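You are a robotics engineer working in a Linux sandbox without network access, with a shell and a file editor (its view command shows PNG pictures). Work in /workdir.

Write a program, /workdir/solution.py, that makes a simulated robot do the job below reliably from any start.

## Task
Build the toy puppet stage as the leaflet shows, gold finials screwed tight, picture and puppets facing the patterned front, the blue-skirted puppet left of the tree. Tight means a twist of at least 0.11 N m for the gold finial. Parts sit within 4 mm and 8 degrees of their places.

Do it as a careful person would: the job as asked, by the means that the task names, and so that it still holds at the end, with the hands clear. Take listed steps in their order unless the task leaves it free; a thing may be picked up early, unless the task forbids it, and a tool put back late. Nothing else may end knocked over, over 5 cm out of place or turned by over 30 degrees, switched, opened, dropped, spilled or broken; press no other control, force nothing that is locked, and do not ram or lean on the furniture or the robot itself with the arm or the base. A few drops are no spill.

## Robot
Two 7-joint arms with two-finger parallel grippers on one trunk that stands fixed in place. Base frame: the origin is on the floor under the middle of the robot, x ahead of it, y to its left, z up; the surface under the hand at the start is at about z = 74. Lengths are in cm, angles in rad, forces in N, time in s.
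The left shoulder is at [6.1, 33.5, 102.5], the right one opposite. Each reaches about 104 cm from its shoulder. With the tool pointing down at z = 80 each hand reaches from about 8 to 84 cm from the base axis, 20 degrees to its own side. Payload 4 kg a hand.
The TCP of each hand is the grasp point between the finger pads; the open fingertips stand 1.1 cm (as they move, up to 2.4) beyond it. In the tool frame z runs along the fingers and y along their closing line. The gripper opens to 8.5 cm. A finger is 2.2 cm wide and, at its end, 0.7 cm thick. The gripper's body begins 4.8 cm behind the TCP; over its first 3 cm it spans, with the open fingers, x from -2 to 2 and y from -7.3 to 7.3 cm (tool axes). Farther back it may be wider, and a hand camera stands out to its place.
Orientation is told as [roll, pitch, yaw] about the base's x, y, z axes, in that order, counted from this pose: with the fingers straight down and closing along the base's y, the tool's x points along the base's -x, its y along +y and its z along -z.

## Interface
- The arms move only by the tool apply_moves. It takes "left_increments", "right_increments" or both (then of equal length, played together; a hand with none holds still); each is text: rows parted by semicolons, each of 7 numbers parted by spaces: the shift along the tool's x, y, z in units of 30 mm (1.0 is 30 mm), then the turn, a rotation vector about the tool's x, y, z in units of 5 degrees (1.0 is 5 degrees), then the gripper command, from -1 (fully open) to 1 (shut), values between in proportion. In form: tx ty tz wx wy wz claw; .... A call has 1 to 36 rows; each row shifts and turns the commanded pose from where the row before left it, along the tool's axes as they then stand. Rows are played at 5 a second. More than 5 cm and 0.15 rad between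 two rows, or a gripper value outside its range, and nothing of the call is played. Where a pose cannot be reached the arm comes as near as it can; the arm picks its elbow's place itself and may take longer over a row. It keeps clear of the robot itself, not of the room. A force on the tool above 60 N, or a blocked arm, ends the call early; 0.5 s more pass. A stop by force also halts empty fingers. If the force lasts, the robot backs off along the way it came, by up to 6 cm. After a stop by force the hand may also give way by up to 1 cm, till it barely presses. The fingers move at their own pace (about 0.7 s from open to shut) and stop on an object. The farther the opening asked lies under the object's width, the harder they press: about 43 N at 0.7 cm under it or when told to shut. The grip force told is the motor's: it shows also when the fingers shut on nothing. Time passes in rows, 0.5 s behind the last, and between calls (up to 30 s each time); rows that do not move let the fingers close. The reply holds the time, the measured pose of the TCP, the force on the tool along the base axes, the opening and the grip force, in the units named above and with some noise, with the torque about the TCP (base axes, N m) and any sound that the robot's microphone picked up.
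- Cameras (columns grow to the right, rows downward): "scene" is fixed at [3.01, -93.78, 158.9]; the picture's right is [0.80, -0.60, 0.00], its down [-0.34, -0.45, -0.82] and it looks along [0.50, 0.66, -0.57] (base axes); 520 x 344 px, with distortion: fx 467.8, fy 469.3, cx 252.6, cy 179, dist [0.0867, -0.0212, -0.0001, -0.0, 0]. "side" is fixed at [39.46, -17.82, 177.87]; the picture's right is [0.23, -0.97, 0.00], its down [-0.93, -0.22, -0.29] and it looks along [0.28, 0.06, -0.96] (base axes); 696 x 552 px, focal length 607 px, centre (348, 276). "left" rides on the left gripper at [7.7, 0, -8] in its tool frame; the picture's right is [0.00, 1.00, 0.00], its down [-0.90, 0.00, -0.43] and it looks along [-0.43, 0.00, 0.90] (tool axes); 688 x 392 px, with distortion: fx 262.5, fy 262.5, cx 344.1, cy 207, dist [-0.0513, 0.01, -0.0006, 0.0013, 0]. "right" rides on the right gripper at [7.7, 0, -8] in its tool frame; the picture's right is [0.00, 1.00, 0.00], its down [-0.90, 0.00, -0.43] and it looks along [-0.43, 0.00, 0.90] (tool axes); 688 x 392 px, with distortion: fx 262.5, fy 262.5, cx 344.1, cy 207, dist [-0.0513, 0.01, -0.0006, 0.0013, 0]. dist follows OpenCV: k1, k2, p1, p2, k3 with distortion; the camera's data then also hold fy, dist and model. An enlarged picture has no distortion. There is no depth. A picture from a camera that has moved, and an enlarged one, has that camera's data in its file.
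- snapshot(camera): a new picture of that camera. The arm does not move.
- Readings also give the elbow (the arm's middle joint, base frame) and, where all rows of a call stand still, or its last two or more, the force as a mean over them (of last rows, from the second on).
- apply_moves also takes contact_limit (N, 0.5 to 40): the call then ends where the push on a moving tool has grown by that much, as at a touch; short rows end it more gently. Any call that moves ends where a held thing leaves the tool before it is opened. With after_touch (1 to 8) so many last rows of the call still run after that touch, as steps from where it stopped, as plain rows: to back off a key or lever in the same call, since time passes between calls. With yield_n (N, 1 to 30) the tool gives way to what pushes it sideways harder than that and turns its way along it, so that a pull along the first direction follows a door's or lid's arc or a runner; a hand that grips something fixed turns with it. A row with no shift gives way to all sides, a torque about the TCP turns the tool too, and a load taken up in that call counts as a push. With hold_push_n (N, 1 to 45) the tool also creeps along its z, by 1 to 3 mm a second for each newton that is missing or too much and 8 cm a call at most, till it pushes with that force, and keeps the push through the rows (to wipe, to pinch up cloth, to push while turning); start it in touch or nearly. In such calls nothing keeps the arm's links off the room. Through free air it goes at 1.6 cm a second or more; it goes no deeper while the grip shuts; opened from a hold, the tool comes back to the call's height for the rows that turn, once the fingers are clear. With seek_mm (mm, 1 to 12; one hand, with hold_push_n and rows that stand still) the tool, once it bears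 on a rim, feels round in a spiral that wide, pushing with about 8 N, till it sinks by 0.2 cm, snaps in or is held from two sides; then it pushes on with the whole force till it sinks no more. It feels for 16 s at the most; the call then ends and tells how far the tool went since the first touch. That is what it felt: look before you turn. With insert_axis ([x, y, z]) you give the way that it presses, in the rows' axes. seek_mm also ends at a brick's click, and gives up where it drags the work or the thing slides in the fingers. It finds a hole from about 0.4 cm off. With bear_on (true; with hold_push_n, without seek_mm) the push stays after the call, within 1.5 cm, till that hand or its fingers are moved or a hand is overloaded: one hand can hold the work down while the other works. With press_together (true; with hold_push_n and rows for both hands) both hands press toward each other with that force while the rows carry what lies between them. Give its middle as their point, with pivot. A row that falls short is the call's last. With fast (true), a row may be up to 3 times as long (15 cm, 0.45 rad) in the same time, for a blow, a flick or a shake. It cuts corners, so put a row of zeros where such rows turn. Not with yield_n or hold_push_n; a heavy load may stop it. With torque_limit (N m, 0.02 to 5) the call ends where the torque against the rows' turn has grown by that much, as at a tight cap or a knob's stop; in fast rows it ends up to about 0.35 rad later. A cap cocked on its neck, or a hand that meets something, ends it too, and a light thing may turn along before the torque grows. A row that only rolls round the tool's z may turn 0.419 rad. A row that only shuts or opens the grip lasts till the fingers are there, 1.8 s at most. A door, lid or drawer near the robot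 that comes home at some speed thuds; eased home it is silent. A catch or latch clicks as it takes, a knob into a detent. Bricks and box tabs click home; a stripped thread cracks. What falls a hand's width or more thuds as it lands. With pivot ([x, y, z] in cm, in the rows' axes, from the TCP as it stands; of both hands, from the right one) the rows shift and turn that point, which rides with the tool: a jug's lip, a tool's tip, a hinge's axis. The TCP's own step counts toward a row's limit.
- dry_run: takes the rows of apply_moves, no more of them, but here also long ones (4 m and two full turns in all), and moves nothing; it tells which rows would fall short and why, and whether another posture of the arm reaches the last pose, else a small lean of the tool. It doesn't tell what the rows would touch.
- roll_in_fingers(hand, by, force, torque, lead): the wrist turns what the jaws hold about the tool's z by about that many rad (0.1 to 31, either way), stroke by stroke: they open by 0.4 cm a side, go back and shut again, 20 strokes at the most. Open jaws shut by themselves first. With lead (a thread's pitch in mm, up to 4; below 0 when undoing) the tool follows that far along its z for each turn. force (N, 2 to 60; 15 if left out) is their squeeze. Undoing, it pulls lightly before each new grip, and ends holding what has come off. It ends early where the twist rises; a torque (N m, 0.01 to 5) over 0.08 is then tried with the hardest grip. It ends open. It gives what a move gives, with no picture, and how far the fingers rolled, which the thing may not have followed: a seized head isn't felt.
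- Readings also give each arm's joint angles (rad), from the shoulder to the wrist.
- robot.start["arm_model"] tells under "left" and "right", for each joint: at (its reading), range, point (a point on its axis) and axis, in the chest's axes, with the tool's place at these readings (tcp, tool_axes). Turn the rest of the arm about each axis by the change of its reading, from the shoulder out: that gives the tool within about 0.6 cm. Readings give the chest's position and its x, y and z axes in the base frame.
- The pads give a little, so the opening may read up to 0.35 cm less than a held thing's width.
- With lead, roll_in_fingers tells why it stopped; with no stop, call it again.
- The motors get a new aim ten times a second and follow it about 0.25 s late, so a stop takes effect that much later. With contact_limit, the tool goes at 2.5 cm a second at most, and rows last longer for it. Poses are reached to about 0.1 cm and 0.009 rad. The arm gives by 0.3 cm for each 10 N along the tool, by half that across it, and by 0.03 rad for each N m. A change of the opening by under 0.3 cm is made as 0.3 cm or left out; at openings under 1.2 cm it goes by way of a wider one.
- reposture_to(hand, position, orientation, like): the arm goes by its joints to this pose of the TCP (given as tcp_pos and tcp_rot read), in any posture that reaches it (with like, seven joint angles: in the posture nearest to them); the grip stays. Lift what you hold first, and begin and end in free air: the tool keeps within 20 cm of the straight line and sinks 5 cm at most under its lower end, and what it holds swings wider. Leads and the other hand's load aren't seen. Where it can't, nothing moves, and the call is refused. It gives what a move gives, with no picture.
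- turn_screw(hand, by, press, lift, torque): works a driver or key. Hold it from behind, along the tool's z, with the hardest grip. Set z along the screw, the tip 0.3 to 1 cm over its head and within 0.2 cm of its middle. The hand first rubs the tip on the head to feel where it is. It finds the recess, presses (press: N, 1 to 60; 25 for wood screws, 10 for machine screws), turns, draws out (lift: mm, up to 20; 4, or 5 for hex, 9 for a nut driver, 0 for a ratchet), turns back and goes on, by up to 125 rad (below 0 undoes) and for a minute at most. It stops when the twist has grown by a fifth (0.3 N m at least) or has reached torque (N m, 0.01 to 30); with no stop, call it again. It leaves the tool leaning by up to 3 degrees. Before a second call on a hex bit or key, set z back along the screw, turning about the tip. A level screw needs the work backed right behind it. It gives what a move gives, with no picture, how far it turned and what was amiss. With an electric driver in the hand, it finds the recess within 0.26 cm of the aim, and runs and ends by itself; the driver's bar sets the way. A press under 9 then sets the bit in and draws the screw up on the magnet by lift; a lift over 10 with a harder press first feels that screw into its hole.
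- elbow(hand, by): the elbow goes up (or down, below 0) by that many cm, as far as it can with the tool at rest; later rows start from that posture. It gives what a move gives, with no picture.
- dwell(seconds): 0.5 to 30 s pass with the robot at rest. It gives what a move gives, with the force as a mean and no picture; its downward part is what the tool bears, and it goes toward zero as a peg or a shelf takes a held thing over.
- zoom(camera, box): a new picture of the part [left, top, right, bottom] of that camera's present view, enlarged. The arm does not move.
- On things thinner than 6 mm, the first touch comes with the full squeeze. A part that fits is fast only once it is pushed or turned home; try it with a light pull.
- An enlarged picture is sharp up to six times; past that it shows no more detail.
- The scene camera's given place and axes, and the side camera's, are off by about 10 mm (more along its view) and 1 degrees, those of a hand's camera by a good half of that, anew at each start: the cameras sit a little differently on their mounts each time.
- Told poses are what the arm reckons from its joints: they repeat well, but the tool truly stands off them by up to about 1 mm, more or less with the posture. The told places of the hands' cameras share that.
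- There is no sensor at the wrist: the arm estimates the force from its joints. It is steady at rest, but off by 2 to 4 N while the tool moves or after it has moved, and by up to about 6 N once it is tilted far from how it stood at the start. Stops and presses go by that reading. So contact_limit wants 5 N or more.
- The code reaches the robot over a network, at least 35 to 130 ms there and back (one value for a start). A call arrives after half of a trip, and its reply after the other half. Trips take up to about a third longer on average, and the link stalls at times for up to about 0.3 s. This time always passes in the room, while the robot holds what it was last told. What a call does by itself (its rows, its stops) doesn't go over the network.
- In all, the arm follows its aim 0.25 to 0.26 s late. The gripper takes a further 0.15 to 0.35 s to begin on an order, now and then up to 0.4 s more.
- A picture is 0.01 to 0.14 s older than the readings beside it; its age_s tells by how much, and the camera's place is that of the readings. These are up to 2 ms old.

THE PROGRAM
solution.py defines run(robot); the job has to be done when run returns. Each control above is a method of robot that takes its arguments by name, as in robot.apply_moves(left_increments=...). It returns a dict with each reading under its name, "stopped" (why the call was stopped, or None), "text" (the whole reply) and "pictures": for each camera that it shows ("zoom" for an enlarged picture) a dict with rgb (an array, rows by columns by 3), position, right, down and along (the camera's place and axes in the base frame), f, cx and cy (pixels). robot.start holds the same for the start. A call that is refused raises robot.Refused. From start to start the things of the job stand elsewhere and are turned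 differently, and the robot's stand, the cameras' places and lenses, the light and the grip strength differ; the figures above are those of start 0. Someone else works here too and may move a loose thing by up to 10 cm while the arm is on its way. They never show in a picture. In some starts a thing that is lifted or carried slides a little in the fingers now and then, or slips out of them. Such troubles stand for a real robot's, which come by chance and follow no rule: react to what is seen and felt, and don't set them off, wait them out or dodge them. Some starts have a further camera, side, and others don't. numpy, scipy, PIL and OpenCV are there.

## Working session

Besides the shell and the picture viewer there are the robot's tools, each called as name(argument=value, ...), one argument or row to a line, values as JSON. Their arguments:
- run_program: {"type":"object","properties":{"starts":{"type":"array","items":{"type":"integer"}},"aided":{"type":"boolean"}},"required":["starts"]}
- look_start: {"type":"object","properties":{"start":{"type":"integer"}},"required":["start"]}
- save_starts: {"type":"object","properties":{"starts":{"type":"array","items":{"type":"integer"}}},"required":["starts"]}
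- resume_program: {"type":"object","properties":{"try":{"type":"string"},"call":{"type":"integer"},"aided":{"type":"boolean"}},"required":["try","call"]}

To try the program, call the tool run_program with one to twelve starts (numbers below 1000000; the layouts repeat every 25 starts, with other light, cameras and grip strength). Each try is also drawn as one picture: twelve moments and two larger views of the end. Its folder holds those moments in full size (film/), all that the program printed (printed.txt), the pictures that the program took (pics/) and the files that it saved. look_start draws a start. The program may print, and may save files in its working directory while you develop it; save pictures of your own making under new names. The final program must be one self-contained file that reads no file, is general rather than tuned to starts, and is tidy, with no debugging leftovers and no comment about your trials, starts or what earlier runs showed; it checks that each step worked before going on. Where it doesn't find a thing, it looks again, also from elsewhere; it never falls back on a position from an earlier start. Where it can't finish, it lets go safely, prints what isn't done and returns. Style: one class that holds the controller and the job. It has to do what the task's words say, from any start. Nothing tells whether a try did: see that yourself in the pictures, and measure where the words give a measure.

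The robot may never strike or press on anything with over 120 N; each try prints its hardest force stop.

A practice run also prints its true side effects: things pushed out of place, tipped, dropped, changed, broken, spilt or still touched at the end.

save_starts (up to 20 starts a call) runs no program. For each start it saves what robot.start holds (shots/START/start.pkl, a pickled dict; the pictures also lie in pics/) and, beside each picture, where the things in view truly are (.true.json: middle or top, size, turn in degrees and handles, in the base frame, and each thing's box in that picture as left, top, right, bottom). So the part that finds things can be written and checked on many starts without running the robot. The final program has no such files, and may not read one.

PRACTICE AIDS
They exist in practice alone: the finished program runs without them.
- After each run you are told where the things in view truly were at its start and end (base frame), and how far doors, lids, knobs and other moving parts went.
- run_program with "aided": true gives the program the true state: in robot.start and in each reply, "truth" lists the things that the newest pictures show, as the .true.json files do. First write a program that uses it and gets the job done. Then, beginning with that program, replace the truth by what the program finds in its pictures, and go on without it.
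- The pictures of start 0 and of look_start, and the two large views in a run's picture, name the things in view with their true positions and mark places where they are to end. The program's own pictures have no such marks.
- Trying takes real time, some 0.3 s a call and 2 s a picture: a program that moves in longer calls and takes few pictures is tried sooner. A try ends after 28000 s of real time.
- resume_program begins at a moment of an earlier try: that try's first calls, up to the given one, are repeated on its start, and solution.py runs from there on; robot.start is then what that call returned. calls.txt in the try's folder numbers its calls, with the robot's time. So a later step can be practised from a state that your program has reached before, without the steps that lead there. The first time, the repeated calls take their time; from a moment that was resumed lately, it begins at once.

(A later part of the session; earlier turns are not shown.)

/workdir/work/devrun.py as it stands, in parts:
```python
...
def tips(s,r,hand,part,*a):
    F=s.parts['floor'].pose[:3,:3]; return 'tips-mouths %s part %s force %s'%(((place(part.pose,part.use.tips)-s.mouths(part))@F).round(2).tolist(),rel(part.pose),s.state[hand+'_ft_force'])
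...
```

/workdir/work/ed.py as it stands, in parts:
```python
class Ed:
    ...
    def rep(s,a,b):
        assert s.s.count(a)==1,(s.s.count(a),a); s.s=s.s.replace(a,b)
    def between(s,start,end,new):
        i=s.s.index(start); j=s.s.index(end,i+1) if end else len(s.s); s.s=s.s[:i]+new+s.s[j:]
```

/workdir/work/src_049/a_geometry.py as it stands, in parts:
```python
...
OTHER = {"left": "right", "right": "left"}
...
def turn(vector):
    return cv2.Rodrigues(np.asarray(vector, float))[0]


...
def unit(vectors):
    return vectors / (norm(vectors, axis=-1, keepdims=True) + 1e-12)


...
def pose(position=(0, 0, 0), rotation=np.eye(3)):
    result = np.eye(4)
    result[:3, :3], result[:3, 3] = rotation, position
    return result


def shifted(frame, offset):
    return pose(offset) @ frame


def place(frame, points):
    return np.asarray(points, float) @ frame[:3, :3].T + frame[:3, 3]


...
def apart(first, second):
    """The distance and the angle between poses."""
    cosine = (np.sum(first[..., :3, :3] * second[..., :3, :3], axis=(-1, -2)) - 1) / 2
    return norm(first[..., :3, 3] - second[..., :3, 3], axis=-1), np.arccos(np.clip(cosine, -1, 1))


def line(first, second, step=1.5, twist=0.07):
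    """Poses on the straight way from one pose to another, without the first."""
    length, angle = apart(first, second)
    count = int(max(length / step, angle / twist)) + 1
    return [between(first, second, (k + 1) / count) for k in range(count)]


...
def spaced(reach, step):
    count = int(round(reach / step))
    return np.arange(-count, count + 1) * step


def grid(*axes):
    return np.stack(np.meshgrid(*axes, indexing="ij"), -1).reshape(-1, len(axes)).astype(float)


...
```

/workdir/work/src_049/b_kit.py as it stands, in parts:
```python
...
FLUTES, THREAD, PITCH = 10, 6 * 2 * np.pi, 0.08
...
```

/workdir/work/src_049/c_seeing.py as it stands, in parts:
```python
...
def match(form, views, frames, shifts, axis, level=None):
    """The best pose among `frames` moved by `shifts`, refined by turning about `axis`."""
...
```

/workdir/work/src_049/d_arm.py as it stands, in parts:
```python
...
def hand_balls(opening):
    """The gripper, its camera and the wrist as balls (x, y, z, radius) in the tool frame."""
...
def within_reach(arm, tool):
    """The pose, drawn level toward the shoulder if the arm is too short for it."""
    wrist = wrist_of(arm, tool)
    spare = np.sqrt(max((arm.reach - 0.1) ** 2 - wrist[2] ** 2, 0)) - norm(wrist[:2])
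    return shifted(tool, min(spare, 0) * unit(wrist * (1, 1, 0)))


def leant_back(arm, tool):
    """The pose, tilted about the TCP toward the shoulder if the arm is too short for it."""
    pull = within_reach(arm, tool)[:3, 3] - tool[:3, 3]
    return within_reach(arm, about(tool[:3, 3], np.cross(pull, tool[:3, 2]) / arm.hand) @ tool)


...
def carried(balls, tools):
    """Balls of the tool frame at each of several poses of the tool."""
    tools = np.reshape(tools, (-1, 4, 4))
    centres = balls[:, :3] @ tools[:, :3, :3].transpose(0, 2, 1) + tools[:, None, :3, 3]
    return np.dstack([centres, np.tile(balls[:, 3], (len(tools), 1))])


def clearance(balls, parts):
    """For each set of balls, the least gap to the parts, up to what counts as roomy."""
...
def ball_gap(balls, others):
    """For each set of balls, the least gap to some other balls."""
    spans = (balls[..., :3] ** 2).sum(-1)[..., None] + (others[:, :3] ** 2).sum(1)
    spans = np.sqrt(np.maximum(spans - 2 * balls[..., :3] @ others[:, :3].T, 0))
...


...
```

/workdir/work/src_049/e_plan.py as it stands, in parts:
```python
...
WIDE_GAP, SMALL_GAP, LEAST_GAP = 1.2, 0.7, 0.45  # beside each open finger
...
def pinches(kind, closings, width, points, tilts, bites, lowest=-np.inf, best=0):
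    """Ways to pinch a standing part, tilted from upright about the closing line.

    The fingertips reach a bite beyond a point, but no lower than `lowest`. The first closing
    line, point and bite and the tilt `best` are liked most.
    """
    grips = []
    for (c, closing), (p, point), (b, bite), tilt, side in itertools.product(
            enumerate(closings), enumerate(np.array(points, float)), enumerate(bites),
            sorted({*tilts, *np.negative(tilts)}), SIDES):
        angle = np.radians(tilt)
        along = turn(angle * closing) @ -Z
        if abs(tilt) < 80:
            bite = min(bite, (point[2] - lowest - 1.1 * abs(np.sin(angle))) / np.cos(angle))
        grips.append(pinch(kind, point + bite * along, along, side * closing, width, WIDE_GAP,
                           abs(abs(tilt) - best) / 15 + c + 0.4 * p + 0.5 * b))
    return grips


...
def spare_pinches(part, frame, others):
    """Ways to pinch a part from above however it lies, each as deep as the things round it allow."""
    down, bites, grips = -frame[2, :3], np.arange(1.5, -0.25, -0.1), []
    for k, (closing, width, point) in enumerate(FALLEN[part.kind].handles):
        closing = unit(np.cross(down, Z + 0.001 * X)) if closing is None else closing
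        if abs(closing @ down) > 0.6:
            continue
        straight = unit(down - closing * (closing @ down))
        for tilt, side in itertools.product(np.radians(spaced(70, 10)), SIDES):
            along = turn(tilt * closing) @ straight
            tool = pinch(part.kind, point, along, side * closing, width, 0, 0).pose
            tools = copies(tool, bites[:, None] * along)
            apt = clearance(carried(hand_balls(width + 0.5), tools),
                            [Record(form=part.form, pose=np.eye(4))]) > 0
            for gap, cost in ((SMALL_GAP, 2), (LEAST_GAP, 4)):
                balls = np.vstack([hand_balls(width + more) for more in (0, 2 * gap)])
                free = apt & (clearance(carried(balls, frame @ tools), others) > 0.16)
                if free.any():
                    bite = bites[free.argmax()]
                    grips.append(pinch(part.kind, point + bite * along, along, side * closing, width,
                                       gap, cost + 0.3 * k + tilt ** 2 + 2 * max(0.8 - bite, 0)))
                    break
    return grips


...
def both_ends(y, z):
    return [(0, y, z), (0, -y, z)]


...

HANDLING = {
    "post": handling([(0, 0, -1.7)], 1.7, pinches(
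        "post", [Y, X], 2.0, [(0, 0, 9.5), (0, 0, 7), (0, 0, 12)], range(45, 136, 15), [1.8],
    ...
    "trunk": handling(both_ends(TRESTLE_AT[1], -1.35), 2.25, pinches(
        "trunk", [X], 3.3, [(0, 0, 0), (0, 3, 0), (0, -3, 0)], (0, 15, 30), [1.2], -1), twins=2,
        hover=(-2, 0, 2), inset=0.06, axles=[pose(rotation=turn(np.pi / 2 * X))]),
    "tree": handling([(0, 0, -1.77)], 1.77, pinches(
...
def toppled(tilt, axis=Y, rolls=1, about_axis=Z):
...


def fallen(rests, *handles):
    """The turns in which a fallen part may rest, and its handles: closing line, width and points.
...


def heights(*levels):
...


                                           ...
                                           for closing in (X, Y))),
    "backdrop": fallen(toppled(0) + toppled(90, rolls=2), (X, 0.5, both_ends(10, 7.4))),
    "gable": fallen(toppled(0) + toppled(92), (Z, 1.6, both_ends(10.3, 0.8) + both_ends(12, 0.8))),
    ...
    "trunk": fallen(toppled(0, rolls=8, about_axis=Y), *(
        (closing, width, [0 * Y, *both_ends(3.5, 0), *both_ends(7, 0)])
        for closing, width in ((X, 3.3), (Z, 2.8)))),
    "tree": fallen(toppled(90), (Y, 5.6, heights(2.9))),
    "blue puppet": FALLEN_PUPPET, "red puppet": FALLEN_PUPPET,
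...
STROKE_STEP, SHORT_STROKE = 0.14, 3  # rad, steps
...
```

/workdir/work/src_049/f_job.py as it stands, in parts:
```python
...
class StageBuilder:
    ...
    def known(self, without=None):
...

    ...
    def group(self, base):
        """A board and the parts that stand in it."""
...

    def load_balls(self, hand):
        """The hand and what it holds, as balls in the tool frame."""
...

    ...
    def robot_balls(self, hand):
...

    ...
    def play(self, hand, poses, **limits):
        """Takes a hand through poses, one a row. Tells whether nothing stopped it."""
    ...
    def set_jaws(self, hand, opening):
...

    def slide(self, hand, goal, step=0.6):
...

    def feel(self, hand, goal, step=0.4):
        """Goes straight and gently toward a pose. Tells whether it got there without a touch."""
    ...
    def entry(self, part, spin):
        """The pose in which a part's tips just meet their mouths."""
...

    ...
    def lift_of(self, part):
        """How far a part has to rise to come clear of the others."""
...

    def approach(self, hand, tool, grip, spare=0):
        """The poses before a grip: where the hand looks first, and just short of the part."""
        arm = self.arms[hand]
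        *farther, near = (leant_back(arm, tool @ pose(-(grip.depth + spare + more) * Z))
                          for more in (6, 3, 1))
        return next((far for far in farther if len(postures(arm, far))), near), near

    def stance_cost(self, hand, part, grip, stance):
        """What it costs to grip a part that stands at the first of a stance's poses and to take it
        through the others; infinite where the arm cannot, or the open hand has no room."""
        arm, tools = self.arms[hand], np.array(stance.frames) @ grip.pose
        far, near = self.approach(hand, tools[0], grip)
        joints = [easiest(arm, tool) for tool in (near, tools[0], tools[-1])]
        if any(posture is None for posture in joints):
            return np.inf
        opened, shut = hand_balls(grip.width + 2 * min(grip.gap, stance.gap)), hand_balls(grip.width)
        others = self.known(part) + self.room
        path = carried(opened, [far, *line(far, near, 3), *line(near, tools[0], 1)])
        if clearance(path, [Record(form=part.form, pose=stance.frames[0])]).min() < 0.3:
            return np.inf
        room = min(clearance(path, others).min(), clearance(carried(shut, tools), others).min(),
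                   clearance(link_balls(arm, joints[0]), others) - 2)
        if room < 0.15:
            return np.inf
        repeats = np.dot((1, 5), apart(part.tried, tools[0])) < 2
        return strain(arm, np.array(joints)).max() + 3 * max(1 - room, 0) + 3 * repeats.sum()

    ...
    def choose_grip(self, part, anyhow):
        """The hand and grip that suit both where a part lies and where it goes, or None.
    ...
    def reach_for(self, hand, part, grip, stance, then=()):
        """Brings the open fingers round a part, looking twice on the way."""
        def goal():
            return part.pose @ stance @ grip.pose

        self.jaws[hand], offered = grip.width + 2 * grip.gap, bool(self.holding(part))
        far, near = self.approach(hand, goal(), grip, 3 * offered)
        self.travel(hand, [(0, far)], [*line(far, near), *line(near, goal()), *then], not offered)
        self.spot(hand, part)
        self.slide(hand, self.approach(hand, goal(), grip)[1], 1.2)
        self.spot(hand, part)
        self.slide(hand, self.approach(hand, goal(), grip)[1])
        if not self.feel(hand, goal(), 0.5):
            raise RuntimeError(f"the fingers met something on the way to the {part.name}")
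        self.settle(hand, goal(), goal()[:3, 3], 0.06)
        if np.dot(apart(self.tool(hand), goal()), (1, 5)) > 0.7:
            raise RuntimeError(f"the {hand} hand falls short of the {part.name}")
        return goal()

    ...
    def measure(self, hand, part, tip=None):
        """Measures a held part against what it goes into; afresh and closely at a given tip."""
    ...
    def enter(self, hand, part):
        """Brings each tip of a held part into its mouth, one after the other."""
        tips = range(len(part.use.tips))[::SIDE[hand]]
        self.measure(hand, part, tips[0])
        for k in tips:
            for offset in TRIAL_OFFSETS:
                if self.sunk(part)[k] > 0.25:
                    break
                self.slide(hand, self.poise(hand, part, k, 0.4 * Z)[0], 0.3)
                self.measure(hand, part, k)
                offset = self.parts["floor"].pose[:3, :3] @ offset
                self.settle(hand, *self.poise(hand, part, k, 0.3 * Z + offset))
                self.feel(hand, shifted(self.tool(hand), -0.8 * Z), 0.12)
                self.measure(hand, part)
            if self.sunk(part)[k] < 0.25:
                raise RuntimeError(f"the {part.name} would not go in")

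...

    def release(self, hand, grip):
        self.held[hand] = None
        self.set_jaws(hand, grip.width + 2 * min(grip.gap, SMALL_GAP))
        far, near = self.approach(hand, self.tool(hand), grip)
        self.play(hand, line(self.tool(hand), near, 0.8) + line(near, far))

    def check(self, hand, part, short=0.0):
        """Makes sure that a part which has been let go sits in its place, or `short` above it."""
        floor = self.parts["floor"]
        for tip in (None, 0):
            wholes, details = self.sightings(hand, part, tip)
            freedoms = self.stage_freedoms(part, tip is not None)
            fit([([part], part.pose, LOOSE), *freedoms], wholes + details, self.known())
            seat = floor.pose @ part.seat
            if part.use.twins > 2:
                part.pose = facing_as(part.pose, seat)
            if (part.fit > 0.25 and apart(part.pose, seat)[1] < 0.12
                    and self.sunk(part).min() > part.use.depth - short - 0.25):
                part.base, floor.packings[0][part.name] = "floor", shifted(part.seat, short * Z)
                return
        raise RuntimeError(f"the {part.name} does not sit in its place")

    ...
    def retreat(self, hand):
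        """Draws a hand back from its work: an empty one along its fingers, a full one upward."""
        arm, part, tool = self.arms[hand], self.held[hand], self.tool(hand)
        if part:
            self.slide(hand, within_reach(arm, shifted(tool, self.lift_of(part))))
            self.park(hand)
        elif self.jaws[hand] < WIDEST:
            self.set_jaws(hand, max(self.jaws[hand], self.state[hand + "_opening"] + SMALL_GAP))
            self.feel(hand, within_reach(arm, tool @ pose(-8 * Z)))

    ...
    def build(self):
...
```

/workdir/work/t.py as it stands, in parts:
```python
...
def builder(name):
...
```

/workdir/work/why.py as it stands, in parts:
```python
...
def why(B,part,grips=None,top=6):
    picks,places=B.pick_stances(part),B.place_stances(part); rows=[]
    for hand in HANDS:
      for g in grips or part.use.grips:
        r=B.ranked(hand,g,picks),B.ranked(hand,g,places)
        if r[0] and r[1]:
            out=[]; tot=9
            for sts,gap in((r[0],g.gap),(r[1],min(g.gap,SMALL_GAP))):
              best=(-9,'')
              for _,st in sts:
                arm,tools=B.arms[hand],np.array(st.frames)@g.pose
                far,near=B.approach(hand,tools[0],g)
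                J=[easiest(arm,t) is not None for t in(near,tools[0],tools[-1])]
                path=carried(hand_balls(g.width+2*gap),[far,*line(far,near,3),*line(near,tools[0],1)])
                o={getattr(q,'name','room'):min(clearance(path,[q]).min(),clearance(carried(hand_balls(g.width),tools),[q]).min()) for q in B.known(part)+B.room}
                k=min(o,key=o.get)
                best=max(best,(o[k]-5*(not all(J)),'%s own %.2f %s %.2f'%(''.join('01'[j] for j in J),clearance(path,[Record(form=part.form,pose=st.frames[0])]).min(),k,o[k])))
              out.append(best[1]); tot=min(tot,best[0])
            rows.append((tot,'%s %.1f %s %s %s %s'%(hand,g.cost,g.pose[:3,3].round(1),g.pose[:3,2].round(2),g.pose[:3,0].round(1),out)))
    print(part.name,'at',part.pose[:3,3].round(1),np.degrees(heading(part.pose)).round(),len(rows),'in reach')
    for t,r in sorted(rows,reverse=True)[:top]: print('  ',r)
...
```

```bash
cd /workdir/work; export OMP_NUM_THREADS=1 OPENBLAS_NUM_THREADS=1; pkill -f mock.py; tail -1 m2.txt; cat > /tmp/e1.py <<'E'
from ed import Ed
with Ed('src/e_plan.py') as e:
    e.rep('''        along = turn(angle * closing) @ -Z
''','''        along = turn(angle * closing) @ unit(closing[2] * closing - Z)
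''')
    e.rep('''        "trunk", [X], 3.3, [(0, 0, 0), (0, 3, 0), (0, -3, 0)], (0, 15, 30), [1.2], -1), twins=2,
        hover=(-2, 0, 2), inset=0.06, axles=[pose(rotation=turn(np.pi / 2 * X))]),''',
'''        "trunk", [OFF_THE_ARCH, X], 3.3, [(0, 0, 0), *both_ends(3, 0)], (0, 15, 30), [1.2], -0.85),
        twins=2, hover=(-2, 0, 2), inset=0.06, axles=[pose(rotation=turn(np.pi / 2 * X))]),''')
    e.rep('''HANDLING = {
''','''OFF_THE_ARCH = turn(-0.14 * Y) @ X  # a closing line that leans the knuckles clear of the gable
HANDLING = {
''')
with Ed('src/f_job.py') as e:
    e.between('''    def release(self, hand, grip):''','''    def check(self''','''    def way_out(self, hand, depth):
        """The path on which open fingers leave their work, leant away from what they would brush."""
        tool, options = self.tool(hand), []
        for lean in grid(spaced(0.2, 0.1), spaced(0.2, 0.1), [0]):
            start = within_reach(self.arms[hand], tool @ pose(rotation=turn(lean)))
            far, near = self.approach(hand, start, depth)
            path = line(tool, start, 0.3, 0.04) + line(start, near, 0.8) + line(near, far)
            gaps = clearance(carried(self.load_balls(hand), path), self.known() + self.room)
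            options.append(((np.maximum(0.6 - gaps, 0) ** 2).sum() + 2 * norm(lean), path))
        return min(options, key=lambda option: option[0])[1]

    def release(self, hand, grip):
        self.held[hand] = None
        self.set_jaws(hand, grip.width + 2 * min(grip.gap, SMALL_GAP))
        self.play(hand, self.way_out(hand, grip.depth))

''')
    e.rep('''    def approach(self, hand, tool, grip, spare=0):''','''    def approach(self, hand, tool, depth):''')
    e.rep('''        *farther, near = (leant_back(arm, tool @ pose(-(grip.depth + spare + more) * Z))
                          for more in (6, 3, 1))''','''        *farther, near = (leant_back(arm, tool @ pose(-(depth + more) * Z)) for more in (6, 3, 1))''')
    e.rep('self.approach(hand, tools[0], grip)','self.approach(hand, tools[0], grip.depth)')
    e.rep('self.approach(hand, goal(), grip, 3 * offered)','self.approach(hand, goal(), grip.depth + 3 * offered)')
    e.rep('self.slide(hand, self.approach(hand, goal(), grip)[1], 1.2)','self.slide(hand, self.approach(hand, goal(), grip.depth)[1], 1.2)')
    e.rep('self.slide(hand, self.approach(hand, goal(), grip)[1])','self.slide(hand, self.approach(hand, goal(), grip.depth)[1])')
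    e.rep('''        """Draws a hand back from its work: an empty one along its fingers, a full one upward."""
        arm, part, tool = self.arms[hand], self.held[hand], self.tool(hand)
        if part:
            self.slide(hand, within_reach(arm, shifted(tool, self.lift_of(part))))
''','''        """Draws a hand back from its work: an empty one along its fingers, a full one upward."""
        arm, part, tool = self.arms[hand], self.held[hand], self.tool(hand)
        if part:
            self.slide(hand, within_reach(arm, shifted(tool, self.lift_of(part))))
''')
    e.rep('''            self.feel(hand, within_reach(arm, tool @ pose(-8 * Z)))''','''            self.play(hand, self.way_out(hand, 3))''')
E
python - <<'E'
import sys; sys.path.insert(0,'/workdir/work'); exec(open('/tmp/e1.py').read())
E
sed -i 's/B.approach(hand,tools\[0\],g)/B.approach(hand,tools[0],g.depth)/' why.py
sh mk.sh; cat > /tmp/wo.py <<'E'
import sys; sys.path.insert(0,'/workdir/work')
from mock import *
class W(Mock):
    def way_out(s,hand,depth):
        t=time.process_time(); p=super().way_out(hand,depth); t=time.process_time()-t; tool=s.tool(hand); b=carried(s.load_balls(hand),p)
        g=sorted((round(float(clearance(b,[q]).min()),2),q.name) for q in s.known())[:3]
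        print('   out',hand,'lean %.2f'%apart(tool,p[-1])[1],g,'%.1fs'%t); return p
    def stroke(s,hand,part,sq,tools): part.true=min(getattr(part,'true',0)+(len(tools)-1)*STROKE_STEP,THREAD+.7)
for n in eval(sys.argv[1]):
    m=W(n); m.build(); print(n,[l for l in m.log if l.startswith('trunk')])
E
python /tmp/wo.py "[0,10]"
```

```text
1129 sim 1304 s, calls 423 pics 273 cpu 22 strain 2.5 elbows 15 reps 12 12  
   out left lean 0.00 [(0.69, 'right post'), (4.0, 'backdrop'), (4.0, 'blue puppet')] 0.1s
   out left lean 0.00 [(0.69, 'left post'), (4.0, 'backdrop'), (4.0, 'blue puppet')] 0.1s
   out right lean 0.00 [(0.69, 'backdrop'), (2.93, 'right post'), (4.0, 'blue puppet')] 0.1s
   out right lean 0.00 [(0.68, 'gable'), (2.42, 'backdrop'), (4.0, 'blue puppet')] 0.1s
   out right lean 0.00 [(0.69, 'right finial'), (1.27, 'gable'), (1.7, 'right post')] 0.1s
   out right lean 0.00 [(0.7, 'right finial'), (1.04, 'gable'), (1.71, 'right post')] 0.1s
   out left lean 0.00 [(0.69, 'left finial'), (0.97, 'gable'), (1.65, 'left post')] 0.1s
   out left lean 0.01 [(0.68, 'left finial'), (1.06, 'gable'), (1.71, 'left post')] 0.1s
   out left lean 0.00 [(0.58, 'floor'), (0.7, 'right trestle'), (4.0, 'backdrop')] 0.1s
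   out left lean 0.00 [(0.54, 'floor'), (0.7, 'left trestle'), (3.92, 'gable')] 0.2s
   out right lean 0.00 [(0.71, 'trunk'), (1.76, 'gable'), (2.06, 'floor')] 0.2s
   out right lean 0.00 [(0.7, 'tree'), (0.73, 'gable'), (2.28, 'backdrop')] 0.1s
   out right lean 0.00 [(0.61, 'blue puppet'), (0.93, 'tree'), (1.69, 'gable')] 0.1s
   out right lean 0.00 [(0.61, 'red puppet'), (0.93, 'tree'), (1.69, 'gable')] 0.1s
0 ['trunk         right cost  0.0 at [-0.2  0.   1.5] z [ 0.14  0.   -0.99] cam [-0.  1.  0.]  0.1s']
   out left lean 0.00 [(0.69, 'right post'), (4.0, 'backdrop'), (4.0, 'blue puppet')] 0.1s
   out left lean 0.00 [(0.69, 'left post'), (4.0, 'backdrop'), (4.0, 'blue puppet')] 0.1s
   out right lean 0.00 [(0.69, 'backdrop'), (4.0, 'blue puppet'), (4.0, 'figure holder')] 0.1s
   out right lean 0.00 [(0.68, 'gable'), (2.42, 'backdrop'), (4.0, 'blue puppet')] 0.1s
   out right lean 0.00 [(0.69, 'right finial'), (1.27, 'gable'), (1.7, 'right post')] 0.1s
   out right lean 0.00 [(0.7, 'right finial'), (1.04, 'gable'), (1.71, 'right post')] 0.1s
   out left lean 0.00 [(0.69, 'left finial'), (0.97, 'gable'), (1.65, 'left post')] 0.1s
   out left lean 0.01 [(0.68, 'left finial'), (1.06, 'gable'), (1.71, 'left post')] 0.1s
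   out left lean 0.00 [(0.58, 'floor'), (0.7, 'right trestle'), (4.0, 'backdrop')] 0.1s
   out left lean 0.00 [(0.54, 'floor'), (0.7, 'left trestle'), (3.92, 'gable')] 0.1s
   out right lean 0.00 [(0.71, 'trunk'), (1.76, 'gable'), (2.06, 'floor')] 0.1s
   out right lean 0.00 [(0.7, 'tree'), (0.73, 'gable'), (2.28, 'backdrop')] 0.1s
   out right lean 0.00 [(0.61, 'blue puppet'), (0.93, 'tree'), (1.73, 'gable')] 0.1s
   out right lean 0.00 [(0.61, 'red puppet'), (0.93, 'tree'), (1.73, 'gable')] 0.1s
10 ['trunk         right cost  0.0 at [-0.2  0.   1.5] z [ 0.14  0.   -0.99] cam [-0.  1.  0.]  0.1s']
```

```bash
cd /workdir/work; export OMP_NUM_THREADS=1 OPENBLAS_NUM_THREADS=1; cat > /tmp/e2.py <<'E'
from ed import Ed
with Ed('src/f_job.py') as e:
    e.rep('''            gaps = clearance(carried(self.load_balls(hand), path), self.known() + self.room)
            options.append(((np.maximum(0.6 - gaps, 0) ** 2).sum() + 2 * norm(lean), path))''',
'''            balls = carried(self.load_balls(hand), path)
            gaps = np.minimum(clearance(balls, self.known() + self.room),
                              ball_gap(balls, self.robot_balls(OTHER[hand])))
            options.append(((np.maximum(0.6 - gaps, 0) ** 2).sum() + 2 * norm(lean), path))''')
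    e.rep('''        self.measure(hand, part, tips[0])
''','''        self.measure(hand, part, tips[0])
        seated = shifted(self.entry(part, part.spin), (part.use.short - part.use.depth) * Z)
        balls = carried(hand_balls(part.grip.width), seated @ inv(part.in_hand))
        if clearance(balls, self.known(part)) < -0.3:
            part.passing = True
            raise RuntimeError(f"the {part.name} has slid, and the hand has no room to put it in")
''')
E
python - <<'E'
import sys; sys.path.insert(0,'/workdir/work'); exec(open('/tmp/e2.py').read())
E
sh mk.sh; cat t.py off.py ov.py key.sh; ls ../runs | grep 039; for s in 301 306 314 308 323 307 302 304; do echo == $s; grep -E "DROP|TROUBLE|RESULT .* False|examine " ../runs/039_start$s/log.txt | cut -c1-200 | head -14; done
```

```text
from off import *
import sys
def builder(name):
    B=StageBuilder.__new__(StageBuilder); vars(B).update(vars(ckpt(name)))
    for p in B.parts.values(): p.form=SHAPES[p.kind]; p.use=HANDLING.get(p.kind)
    B.dice=np.random.default_rng(0)
    return B
if __name__=='__main__':
  for c in ('030_start10/c784_rec','030_start17/c674_rec'):
    B=builder(c); p=B.parts['trunk']; h='right'
    goal=B.hover(p,p.spin)@inv(p.in_hand); print(goal, B.joints(h), easiest(B.arms[h],goal), norm(wrist_of(B.arms[h],goal)))
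    balls=carried(B.load_balls(h),goal)
    for o in B.known(p)+B.room: print(getattr(o,'name','room'),clearance(balls,[o]),end='; ')
    print([ (round(c,1),len(w)) for c,w in B.ways(h,goal)][:5])
    print(B.mouths(p),B.parts['floor'].pose[:3,3])
"""offline helpers"""
import pickle,json,time,sys
from stage import *
np.set_printoptions(precision=3,suppress=True,linewidth=160)
KIND={'stage floor':('floor',1.2),'grooved stage post':('post',-8.05),'black trestle':('trestle',-1.25),'painted backdrop':('backdrop',-7.4),'carved gable':('gable',-2.7),'green banana trunk':('trunk',0),'blue-skirted little puppet':('blue puppet',-3.5),'red-faced little puppet':('red puppet',-3.5),'leaf-shaped tree':('tree',-3.8),'gold finial':('finial',-1.45),'figure holder':('figure holder',1.1),'post holder':('post holder',1.1)}
def true_parts(things):
    out=[]
    for t in things:
        if t['name'] in KIND:
            k,dz=KIND[t['name']]; T=pose(np.array(t['centre'])+dz*Z,turn(np.radians(t['yaw']+90)*Z))
            if k=='post': T=T@pose((0,0,0),turn(np.pi*Z))
            if k in('finial','gable'): T[2,3]=t['foot_top_z'][0]
            if k in('post','trestle'): T[2,3]=t['foot_top_z'][0]+1.7
            out.append(Record(name=k,kind=k,form=SHAPES[k],pose=T,fit=0,tilt=t['tilt']))
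    return out
def layout(s):
    import glob
    seen=[];
    for f in glob.glob('/workdir/shots/%d/pics/*.true.json'%(s%25)):
        for t in json.load(open(f))['things']:
            if not any(t['name']==u['name'] and t['centre']==u['centre'] for u in seen): seen.append(t)
    P=true_parts(seen); by=lambda k:[p for p in P if p.kind==k]
    if not by('post holder'):
        T=by('trestle')[0].pose.copy(); T[:3,3]=np.mean([p.pose[:3,3] for p in by('post')+by('trestle')],0); T=T@pose(-.5*X); P.append(Record(name='post holder',kind='post holder',form=SHAPES['post holder'],pose=T,fit=0))
    if not by('figure holder'):
        T=by('backdrop')[0].pose@pose((-6,0,1.8)); P.append(Record(name='figure holder',kind='figure holder',form=SHAPES['figure holder'],pose=T,fit=0))
    return sorted(P,key=lambda p:(list(SHAPES).index(p.kind),p.pose[1,3]))
def mkview(p,hand,grey=None,opening=(8.5,8.5),delta=None):
    rgb=p['rgb']
    if 'dist' in p: rgb=cv2.undistort(rgb,np.array([[p['f'],0,p['cx']],[0,p['f'],p['cy']],[0,0,1]]),np.array(p['dist']))
    R=Rotation.from_matrix(np.c_[p['right'],p['down'],p['along']]).as_matrix()
    v=Record(hand=hand,pose=pose(p['position'],R),f=p['f'],cx=p['cx'],cy=p['cy'],maps=None,rgb=rgb)
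    if delta is not None: v.pose=v.pose@nudge(delta)
    balls=[]
    for h,w in zip(HANDS,opening):
        b=hand_balls(w); b[:,:3]=place(pose(*p['tcp'][h]),b[:,:3]); balls.append(b)
    v.cover=robot_cover(v,np.vstack(balls),rgb.shape[:2])
    if grey is None:
        r,c,s=pixels(v,grid(np.arange(52,80,1),np.arange(-50,35,1),[74])); px=rgb[r[s],c[s]].astype(float)
        sat=np.ptp(np.log(px+10),axis=1); grey=np.median(px[sat<np.median(sat)],0)
    v.grey=grey; v.image=(rgb/grey).astype(np.float32); return v
def draw(v,parts,allparts=None,scale=1,cover=False):
    im=cv2.resize(v.rgb[...,::-1],None,fx=scale,fy=scale,interpolation=cv2.INTER_CUBIC)
    if cover:
        m=cv2.resize(np.isfinite(v.cover).astype(np.uint8),None,fx=scale,fy=scale); cv2.drawContours(im,cv2.findContours(m,cv2.RETR_LIST,cv2.CHAIN_APPROX_NONE)[0],-1,(255,0,255),1)
    for p in parts:
        l=outline(p,v,allparts or parts); c,r,_=project(v,l.points)
        for a,b in zip(c,r): cv2.circle(im,(int(((a+.5)*scale-.5)*16),int(((b+.5)*scale-.5)*16)),14,(255,255,0),-1,cv2.LINE_AA,4)
    return im[::-1,::-1].copy() if v.pose[2,1]>0 or (abs(v.pose[2,1])<.3 and v.pose[0,1]>0) else im
def sheet(ims,cols,out='m.png'):
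    H=max(i.shape[0] for i in ims); W=max(i.shape[1] for i in ims); ims=[np.pad(i,((0,H-i.shape[0]),(0,W-i.shape[1]),(0,0))) for i in ims]
    while len(ims)%cols: ims.append(ims[0]*0)
    cv2.imwrite('/workdir/work/'+out,np.vstack([np.hstack(ims[i:i+cols]) for i in range(0,len(ims),cols)]))
L=lambda f:pickle.load(open('/workdir/runs/'+f+'.pkl','rb'))
import glob
def ckpt(name):
    return Record(**pickle.load(open(sorted(glob.glob('/workdir/runs/'+name+'*'))[0],'rb')))
def loadview(run,n):
    v=Record(**pickle.load(open('/workdir/runs/%s/views/%03d.pkl'%(run,n),'rb')),maps=None); v.rgb=cv2.imdecode(v.jpg,1)
    v.cover=cv2.resize(np.float32(v.cover),v.rgb.shape[1::-1],interpolation=cv2.INTER_NEAREST); v.image=np.float32(v.rgb/v.grey); return v
import os

def loadfit(run,n,after=False):
    r=Record(**pickle.load(open(sorted(glob.glob('/workdir/runs/%s/views/f%03d_*'%(run,n)))[0],'rb')))
    r.P={k:Record(name=k,kind=r.kinds[k],form=SHAPES[r.kinds[k]],pose=(r.after if after else r.poses)[k].copy(),fit=0,seen=0) for k in r.poses}
    r.V=[loadview(run,k) for k in r.views]; r.F=[([r.P[k] for k in g],f,sp) for g,f,sp in r.freedoms]; r.parts=list(r.P.values()); return r
import cv2,glob,numpy as np,sys
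run=sys.argv[1]; w=1376; ims=[cv2.imread(f) for k in sys.argv[2:] for f in sorted(glob.glob('/workdir/runs/%s/o%s*'%(run,k)))[-1:]]
ims=[cv2.resize(i,(w,int(i.shape[0]*w/i.shape[1])),interpolation=cv2.INTER_AREA) if i.shape[1]>w else i for i in ims]
rows=[]
for i in ims:
    if rows and rows[-1].shape[1]+i.shape[1]<=w and rows[-1].shape[0]==i.shape[0]: rows[-1]=np.hstack([rows[-1],i])
    else: rows.append(i)
cv2.imwrite('/workdir/work/m.png',np.vstack([np.pad(i,((0,0),(0,w-i.shape[1]),(0,0))) for i in rows]))
#!/bin/sh
# key.sh RUNDIR from to [extra regex]
awk -v a=${2:-0} -v b=${3:-99999} '$1>=a && $1<=b' /workdir/runs/$1/log.txt | grep -E "TROUBLE|RESULT|DROP|examine|choose_grip|hand_over|TRUTH (black|green ban|gold|blue|red|leaf|carved|grooved|painted|stage)|recover|PRINT|set_jaws .* 0.00|check (left|right)${4:+|$4}" | cut -c1-210
039_start301
039_start302
039_start303
039_start304
039_start306
039_start307
039_start308
039_start309
039_start311
039_start314
039_start316
039_start323
== 301
281  332.1   DROP right trestle at row 4
282  335.1  TROUBLE the right trestle slipped out of the fingers call<call<drive<travel<install<persist
315  371.6     examine right trestle views 309-315 n 50 no  -18.2 0.23 0.39 t60 | -19.4 0.22 0.39 t161 | -19.6 0.25 0.41 t89
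321  388.9     examine right trestle views 316-321 n 50 no  -11.5 0.29 0.44 t144 | -13.0 0.28 0.44 t120 | -15.7 0.27 0.38 t91
328  405.0     examine right trestle views 322-328 n 50 no  -16.4 0.28 0.46 t80 | -23.9 0.21 0.39 t108 | -24.9 0.21 0.38 t70
337  430.1     examine right trestle views 334-337 n 50 no  4.7 0.58 0.68 t91 | 1.2 0.48 0.60 t90 | 0.4 0.48 0.65 t162
344  443.0     examine right trestle views 338-344 n 50 no  24.0 0.80 1.40 t1 | 1.6 0.50 0.84 t78 | -0.1 0.45 0.69 t179
354  462.0     examine right trestle views 353-354 n 50 no  0.5 0.53 0.63 t169 | 0.5 0.52 0.64 t102 | -0.0 0.00 0.14 t180
360  478.3     examine right trestle views 355-360 n 50 no  -14.3 0.29 0.49 t89 | -14.3 0.30 0.46 t90 | -15.8 0.29 0.48 t90
360  478.3  TROUBLE not found: right trestle need<install<persist
391  513.8     examine right trestle views 385-391 n 50 no  -13.1 0.27 0.49 t53 | -14.7 0.28 0.48 t88 | -15.5 0.27 0.45 t69
397  526.0     examine right trestle views 392-397 n 50 no  -10.7 0.32 0.54 t135 | -11.5 0.31 0.51 t135 | -12.4 0.31 0.53 t46
407  553.1     examine right trestle views 404-407 n 50 no  -1.1 0.40 0.52 t90 | -2.2 0.29 0.48 t141 | -2.3 0.35 0.44 t90
413  562.0     examine right trestle views 408-413 n 50 no  2.2 0.52 0.67 t92 | -1.5 0.41 0.57 t90 | -2.6 0.40 0.59 t86
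== 306
308  367.9   DROP right trestle at row 3
309  370.8  TROUBLE the right trestle slipped out of the fingers call<call<drive<travel<install<persist
342  408.9     examine right trestle views 336-342 n 50 no  -9.8 0.33 0.61 t101 | -10.9 0.30 0.55 t178 | -10.9 0.30 0.55 t178
346  416.8     examine right trestle views 343-346 n 50 no  -2.3 0.34 0.48 t90 | -2.6 0.30 0.48 t57 | -2.7 0.29 0.46 t72
352  427.7     examine right trestle views 347-352 n 50 no  2.2 0.53 0.68 t80 | -1.0 0.43 0.61 t148 | -1.4 0.42 0.55 t145
364  462.9     examine right trestle views 358-364 n 50 no  6.8 0.75 0.87 t90 | 2.4 0.64 0.79 t90 | 0.3 0.46 0.64 t90
374  484.1     examine right trestle views 369-374 n 50 no  3.3 0.55 0.73 t90 | 3.0 0.51 0.66 t91 | 1.7 0.51 0.67 t91
380  497.4     examine right trestle views 375-380 n 50 no  0.4 0.46 0.68 t88 | 0.2 0.47 0.70 t101 | -0.0 0.00 0.12 t90
391  518.1     examine right trestle views 386-391 n 50 FOUND  err [0.04 0.05 0.01] yaw -21 tilt 64/65 35.6 0.78 1.32 t64 | -1.8 0.43 0.76 t93 | -2.0 0.41 0.64 t111
391  518.1  TROUBLE no grip suits the right trestle choose_grip<pick<install<persist
424  550.0  TROUBLE no grip suits the right trestle choose_grip<pick<install<persist
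444  554.3  TROUBLE no grip suits the right trestle choose_grip<pick<install<persist
464  558.5  TROUBLE no grip suits the right trestle choose_grip<pick<install<persist
464  558.5  RESULT right trestle False
== 314
284  350.7   DROP right trestle at row 4
285  353.8  TROUBLE the right trestle slipped out of the fingers call<call<drive<travel<install<persist
317  389.2     examine right trestle views 312-317 n 50 no  29.9 0.85 1.52 t0 | 9.7 0.59 0.94 t179 | 9.2 0.59 0.93 t179
321  399.6     examine right trestle views 318-321 n 50 no  -3.0 0.31 0.55 t93 | -4.2 0.30 0.49 t90 | -5.0 0.08 0.32 t73
327  412.6     examine right trestle views 322-327 n 50 no  -0.9 0.43 0.86 t139 | -1.9 0.41 0.83 t139 | -4.0 0.37 0.72 t48
337  434.7     examine right trestle views 332-337 n 50 no  7.1 0.66 0.86 t90 | 3.0 0.55 0.85 t146 | 1.4 0.48 0.76 t32
344  450.7     examine right trestle views 338-344 n 50 no  4.2 0.63 0.80 t91 | 3.7 0.62 0.74 t88 | 3.5 0.71 1.00 t126
355  480.7     examine right trestle views 350-355 n 50 no  -0.9 0.43 0.66 t90 | -9.4 0.23 0.54 t115 | -10.5 0.27 0.49 t75
369  508.3     examine right trestle views 363-369 n 50 no  1.7 0.49 0.71 t80 | 0.7 0.46 0.75 t90 | -2.5 0.37 0.64 t157
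375  522.6     examine right trestle views 370-375 n 50 FOUND  err [ 0.02 -0.14 -0.1 ] yaw 9 tilt 90/90 17.2 0.80 1.18 t90 | 8.7 0.64 0.91 t90 | 1.7 0.49 0.74 t92
380  539.2  TROUBLE the right trestle was moved spot<reach_for<grasp<pick<install<persist
410  565.1     examine right trestle views 407-410 n 50 no  -3.1 0.27 0.39 t80 | -4.4 0.19 0.35 t96 | -5.1 0.09 0.20 t76
416  573.5     examine right trestle views 411-416 n 50 no  -9.1 0.34 0.63 t88 | -12.7 0.26 0.43 t115 | -13.3 0.29 0.53 t90
422  586.1     examine right trestle views 417-422 n 50 no  -4.8 0.33 0.41 t145 | -6.2 0.28 0.45 t136 | -7.8 0.29 0.43 t138
== 308
267  331.5   DROP gable at row 3
268  334.3  TROUBLE the gable slipped out of the fingers call<call<drive<travel<install<persist
299  378.5     examine gable views 294-299 n 4 FOUND  err [ 0.09 -0.01 -0.06] yaw 0 tilt 94/95 91.2 0.77 1.45 t94
504  649.5   DROP trunk at row 2
505  652.1  TROUBLE the trunk slipped out of the fingers call<call<drive<travel<install<persist
536  714.2     examine trunk views 531-536 n 50 FOUND  err [ 0.12 -0.05 -0.09] yaw -0 tilt 46/48 58.8 0.77 1.59 t42 | 58.0 0.76 1.58 t46 | 56.5 0.77 1.60 t134
536  714.2  TROUBLE no grip suits the trunk choose_grip<pick<install<persist
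554  726.4  TROUBLE no grip suits the trunk choose_grip<pick<install<persist
573  732.7  TROUBLE no grip suits the trunk choose_grip<pick<install<persist
591  737.1  TROUBLE no grip suits the trunk choose_grip<pick<install<persist
591  737.1  RESULT trunk False
== 323
220  287.1   DROP gable at row 3
221  290.0  TROUBLE the gable slipped out of the fingers call<call<drive<travel<install<persist
251  334.0     examine gable views 246-251 n 10 FOUND  err [-0.1  -0.08  0.04] yaw -0 tilt 1/0 108.4 0.83 1.60 t1 | 108.3 0.83 1.60 t1
251  334.0  TROUBLE no grip suits the gable choose_grip<pick<install<persist
271  341.8  TROUBLE no grip suits the gable choose_grip<pick<install<persist
291  347.5  TROUBLE no grip suits the gable choose_grip<pick<install<persist
311  353.1  TROUBLE no grip suits the gable choose_grip<pick<install<persist
311  353.1  RESULT gable False
417  507.0   DROP trunk at row 4
418  510.1  TROUBLE the trunk slipped out of the fingers call<call<drive<travel<install<persist
456  621.1  TROUBLE not found: trunk need<install<persist
490  741.3  TROUBLE not found: trunk need<install<persist
524  858.7  TROUBLE not found: trunk need<install<persist
558  979.1  TROUBLE not found: trunk need<install<persist
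== 307
276  347.4   DROP right trestle at row 2
277  350.0  TROUBLE the right trestle slipped out of the fingers call<call<drive<travel<install<persist
310  391.6     examine right trestle views 304-310 n 50 no  -4.5 0.24 0.36 t90 | -5.0 0.34 0.47 t90 | -5.1 0.17 0.27 t122
320  416.6     examine right trestle views 315-320 n 6 FOUND  err [ 0.01 -0.15 -0.05] yaw 0 tilt 90/90 40.5 0.76 1.35 t90
427  567.5   DROP trunk at row 4
428  570.6  TROUBLE the trunk slipped out of the fingers call<call<drive<travel<install<persist
459  634.3     examine trunk views 454-459 n 34 FOUND  err [-0.05  0.   -0.04] yaw -0 tilt 0/0 74.5 0.83 1.66 t0 | 74.5 0.83 1.66 t0 | 65.6 0.83 1.65 t179
537  741.2   DROP tree at row 5
538  744.4  TROUBLE the tree slipped out of the fingers call<call<drive<travel<install<persist
566  781.8     examine tree views 561-566 n 50 FOUND  err [ 0.07 -0.11 -0.06] yaw -84 tilt 109/109 37.9 0.73 1.20 t109 | 10.5 0.65 0.82 t97 | 3.0 0.47 0.73 t81
566  781.8  TROUBLE no grip suits the tree choose_grip<pick<install<persist
584  791.9  TROUBLE no grip suits the tree choose_grip<pick<install<persist
602  797.2  TROUBLE no grip suits the tree choose_grip<pick<install<persist
620  802.6  TROUBLE no grip suits the tree choose_grip<pick<install<persist
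== 302
352  423.3   DROP left trestle at row 3
353  427.3  TROUBLE the left trestle slipped out of the fingers call<call<drive<travel<install<persist
384  458.4     examine left trestle views 379-384 n 10 FOUND  err [ 0.08  0.13 -0.03] yaw -14 tilt 179/180 35.6 0.75 1.29 t179 | 35.6 0.75 1.29 t179
454  568.8   DROP trunk at row 2
455  571.5  TROUBLE the trunk slipped out of the fingers call<call<drive<travel<install<persist
484  627.9     examine trunk views 479-484 n 34 FOUND  err [0.08 0.03 0.01] yaw 90 tilt 180/180 66.0 0.81 1.65 t179 | 65.7 0.80 1.66 t178 | 59.6 0.74 1.58 t1
607  793.2   DROP blue puppet at row 4
608  796.3  TROUBLE the blue puppet slipped out of the fingers call<call<drive<travel<install<persist
642  865.5     examine blue puppet views 637-642 n 50 FOUND  err [ 0.12  0.09 -0.13] yaw 42 tilt 94/93 18.1 0.63 0.98 t94 | 9.4 0.54 0.83 t93 | 5.8 0.51 0.77 t94
642  865.5  TROUBLE no grip suits the blue puppet choose_grip<pick<install<persist
661  880.9  TROUBLE no grip suits the blue puppet choose_grip<pick<install<persist
679  885.5  TROUBLE no grip suits the blue puppet choose_grip<pick<install<persist
697  890.2  TROUBLE no grip suits the blue puppet choose_grip<pick<install<persist
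697  890.2  RESULT blue puppet False
== 304
345  407.4   DROP left trestle at row 2
346  410.0  TROUBLE the left trestle slipped out of the fingers call<call<drive<travel<install<persist
377  442.1     examine left trestle views 371-377 n 50 no  0.2 0.46 0.57 t90 | -3.7 0.35 0.56 t117 | -4.2 0.27 0.44 t90
384  455.2     examine left trestle views 378-384 n 50 no  3.9 0.71 0.81 t90 | 1.4 0.51 0.63 t90 | 0.9 0.48 0.64 t90
398  487.3     examine left trestle views 393-398 n 50 no  -0.9 0.40 0.62 t84 | -1.9 0.40 0.62 t89 | -4.7 0.36 0.57 t68
405  502.2     examine left trestle views 399-405 n 50 no  6.0 0.66 0.79 t91 | 2.6 0.51 0.64 t43 | 2.5 0.56 0.72 t76
411  514.9     examine left trestle views 406-411 n 50 no  4.2 0.65 0.78 t92 | 3.3 0.68 0.84 t92 | 3.3 0.58 0.76 t143
422  543.6     examine left trestle views 416-422 n 50 no  -11.4 0.32 0.56 t86 | -17.2 0.22 0.37 t131 | -17.5 0.20 0.37 t142
428  556.9     examine left trestle views 423-428 n 50 no  2.4 0.51 0.76 t90 | 1.4 0.54 0.72 t91 | 0.3 0.58 0.77 t90
434  569.1     examine left trestle views 429-434 n 50 no  1.6 0.48 0.64 t80 | 1.4 0.51 0.65 t90 | 0.8 0.47 0.58 t102
434  569.1  TROUBLE not found: left trestle need<install<persist
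461  603.0     examine left trestle views 458-461 n 50 no  -4.0 0.29 0.47 t93 | -6.1 0.15 0.28 t127 | -6.1 0.16 0.31 t77
472  631.2     examine left trestle views 466-472 n 8 FOUND  err [-0.06 -0.01 -0.02] yaw 0 tilt 90/90 38.9 0.76 1.30 t90 | -13.5 0.34 0.66 t83 | -22.8 0.27 0.53 t90
529  717.0   DROP trunk at row 5
```

```bash
cd /workdir/work; export OMP_NUM_THREADS=1 OPENBLAS_NUM_THREADS=1; cat > nogrip.py <<'E'
from t import *
import re
def cases(runs):
    for d in sorted(sum([glob.glob('/workdir/runs/%s_start*'%r) for r in runs],[])):
        seen=set()
        if not os.path.exists(d+'/log.txt'): continue
        for l in open(d+'/log.txt'):
            m=re.match(r'\s*(\d+) .*TROUBLE no grip suits the (.*?) (choose_grip<)?pick<',l)
            if m and m.group(2) not in seen:
                seen.add(m.group(2)); c=d.split('/')[-1]+'/c%03d_recover'%int(m.group(1))
                if glob.glob('/workdir/runs/'+c+'*'): yield c,m.group(2)
def load(c,name):
    B=builder(c)
    for p in B.parts.values():
        vars(p).setdefault('tried',np.empty((0,4,4)))
    return B,B.parts[name]
if __name__=='__main__':
    for c,name in cases(sys.argv[1:]):
        B,p=load(c,name); t=time.process_time(); r=B.choose_grip(p,True); F=inv(B.parts['floor'].pose)
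        m=place(p.pose,p.form.middle); sk=np.insert(place(p.pose,p.form.skin),3,0,axis=1)
        near=sorted((round(float(clearance(sk,[q])),1),q.name) for q in B.known(p))[:3]
        print(c,name,m.round(1),'axes z',p.pose[2,:3].round(2),near,'->',r and (r.hand,r.passing,r.grip.gap,round(r.grip.cost,1)),'%.0fs'%(time.process_time()-t))
E
python nogrip.py 039 036 037 038 040 041 042 043 044 045 046 2>&1 | cut -c1-230
```

```text
039_start301/c500_recover right trestle [ 56.3 -41.3  73.4] axes z [ 0.58  0.81 -0.02] [(-0.9, 'figure holder'), (0.8, 'red puppet'), (2.5, 'tree')] -> None 2s
039_start302/c642_recover blue puppet [ 56.1 -43.9  75.2] axes z [ 0.77 -0.64 -0.06] [(0.2, 'figure holder'), (2.4, 'red puppet'), (4.0, 'backdrop')] -> None 1s
039_start306/c391_recover right trestle [62.6  7.1 75.9] axes z [0.33 0.84 0.44] [(-0.0, 'post holder'), (0.2, 'floor'), (4.0, 'backdrop')] -> None 1s
039_start307/c566_recover tree [ 58.9 -16.9  76.2] axes z [-0.52 -0.79 -0.32] [(0.0, 'floor'), (0.5, 'right trestle'), (1.0, 'trunk')] -> None 0s
039_start308/c536_recover trunk [ 50.7 -26.1  75.5] axes z [-0.72  0.    0.7 ] [(2.8, 'figure holder'), (4.0, 'backdrop'), (4.0, 'blue puppet')] -> None 1s
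039_start314/c444_recover right trestle [ 85.7 -15.8  76.9] axes z [ 0.47 -0.11 -0.88] [(-0.0, 'leaflet'), (4.0, 'backdrop'), (4.0, 'blue puppet')] -> None 2s
039_start323/c251_recover gable [60.2 -2.7 76.7] axes z [ 0.01 -0.    1.  ] [(0.4, 'floor'), (4.0, 'backdrop'), (4.0, 'blue puppet')] -> ('right', np.False_, 1.2, 1.8) 1s
```

```bash
cd /workdir/runs; for d in 0[12]*_start* 030_start* 047_start* 049_start*; do f=$d/log.txt; [ -f $f ] || continue; if grep -q "slipped" $f && ! grep -q DROP $f; then echo == $d; grep -B5 -A0 -m1 "slipped" $f | cut -c1-170; n=$(grep -m1 slipped $f | awk '{print $1}'); sed -n "$((n-3)),${n}p" $d/calls.txt | tr '\n' ';'; echo; fi; done
```

```text
== 030_start18
242  285.2    fit/spot gable: fit 0.81 seen 92 moved [0.   0.01 0.  ] [-0. -0.  0.] err [ 0.01 -0.1  -0.12] yaw -0 tilt 0/0
244  287.2    guesses gable 1.57 0.81 (56.3 -5.1 164)
244  287.2    fit/spot gable: fit 0.81 seen 80 moved [-0.   -0.01  0.  ] [-0.  0.  0.] err [-0.   -0.07 -0.11] yaw -0 tilt 0/0
247  292.2    set_jaws right 0.00 -> 1.40 [0.3, -1.4, 2.6]
249  295.4     > apply_moves stopped in row 6 (right hand): the held thing left the tool [] ('right', [0.0, -0.2, 2.8])
249  295.4  TROUBLE the gable slipped out of the fingers call<call<play<drive<travel<install<persist
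246 291.0 s apply_moves;247 292.2 s apply_moves;248 293.6 s apply_moves;249 295.4 s apply_moves;
```

```bash
cd /workdir/work; export OMP_NUM_THREADS=1 OPENBLAS_NUM_THREADS=1; cat > /tmp/e3.py <<'E'
from ed import Ed
with Ed('src/e_plan.py') as e:
    e.rep("if abs(closing @ down) > 0.6:","if abs(closing @ down) > 0.9:")
    e.rep('''        (closing, width, [0 * Y, *both_ends(3.5, 0), *both_ends(7, 0)])
        for closing, width in ((X, 3.3), (Z, 2.8)))),
    "tree": fallen(toppled(90), (Y, 5.6, heights(2.9))),''','''        (turn(roll * Y) @ X, width, [0 * Y, *both_ends(3.5, 0), *both_ends(7, 0)])
        for roll, width in ((0, 3.3), (0.7, 3.3), (-0.7, 3.3), (np.pi / 2, 2.8)))),
    "tree": fallen(toppled(90), (Y, 5.6, heights(2.9)), (X, 0.6, [*both_ends(1.5, 3), 6.5 * Z])),''')
    e.rep('''fallen(toppled(0) + toppled(90, rolls=2), (X, 0.5, both_ends(10, 7.4))),''',
'''fallen(toppled(0) + toppled(45, rolls=2) + toppled(90, rolls=2),
                       (X, 0.5, [*both_ends(10, 7.4), *both_ends(10, 12.8), *both_ends(10, 2)])),''')
E
python - <<'E'
import sys; sys.path.insert(0,'/workdir/work'); exec(open('/tmp/e3.py').read())
E
sh mk.sh; python nogrip.py 039 2>&1 | cut -c1-230
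python - <<'E'
import pickle
print(pickle.load(open('/workdir/shots/11/start.pkl','rb'))['left_tcp_pos'])
import json
print(json.load(open('/workdir/runs/049_start636/pics/000_left.json'))['position'],json.load(open('/workdir/shots/11/pics/000_left.json'))['position'])
E
```

```text
039_start301/c500_recover right trestle [ 56.3 -41.3  73.4] axes z [ 0.58  0.81 -0.02] [(-0.9, 'figure holder'), (0.8, 'red puppet'), (2.5, 'tree')] -> None 3s
039_start302/c642_recover blue puppet [ 56.1 -43.9  75.2] axes z [ 0.77 -0.64 -0.06] [(0.2, 'figure holder'), (2.4, 'red puppet'), (4.0, 'backdrop')] -> None 1s
039_start306/c391_recover right trestle [62.6  7.1 75.9] axes z [0.33 0.84 0.44] [(-0.0, 'post holder'), (0.2, 'floor'), (4.0, 'backdrop')] -> None 2s
039_start307/c566_recover tree [ 58.9 -16.9  76.2] axes z [-0.52 -0.79 -0.32] [(0.0, 'floor'), (0.5, 'right trestle'), (1.0, 'trunk')] -> None 2s
039_start308/c536_recover trunk [ 50.7 -26.1  75.5] axes z [-0.72  0.    0.7 ] [(2.8, 'figure holder'), (4.0, 'backdrop'), (4.0, 'blue puppet')] -> ('right', np.False_, 0.7, np.float64(5.3)) 14s
039_start314/c444_recover right trestle [ 85.7 -15.8  76.9] axes z [ 0.47 -0.11 -0.88] [(-0.0, 'leaflet'), (4.0, 'backdrop'), (4.0, 'blue puppet')] -> None 2s
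039_start323/c251_recover gable [60.2 -2.7 76.7] axes z [ 0.01 -0.    1.  ] [(0.4, 'floor'), (4.0, 'backdrop'), (4.0, 'blue puppet')] -> ('right', np.False_, 1.2, 1.8) 1s
[42.81, 16.87, 105.99]
[35.66, 15.61, 116.42] [35.25, 16.86, 114.01]
```

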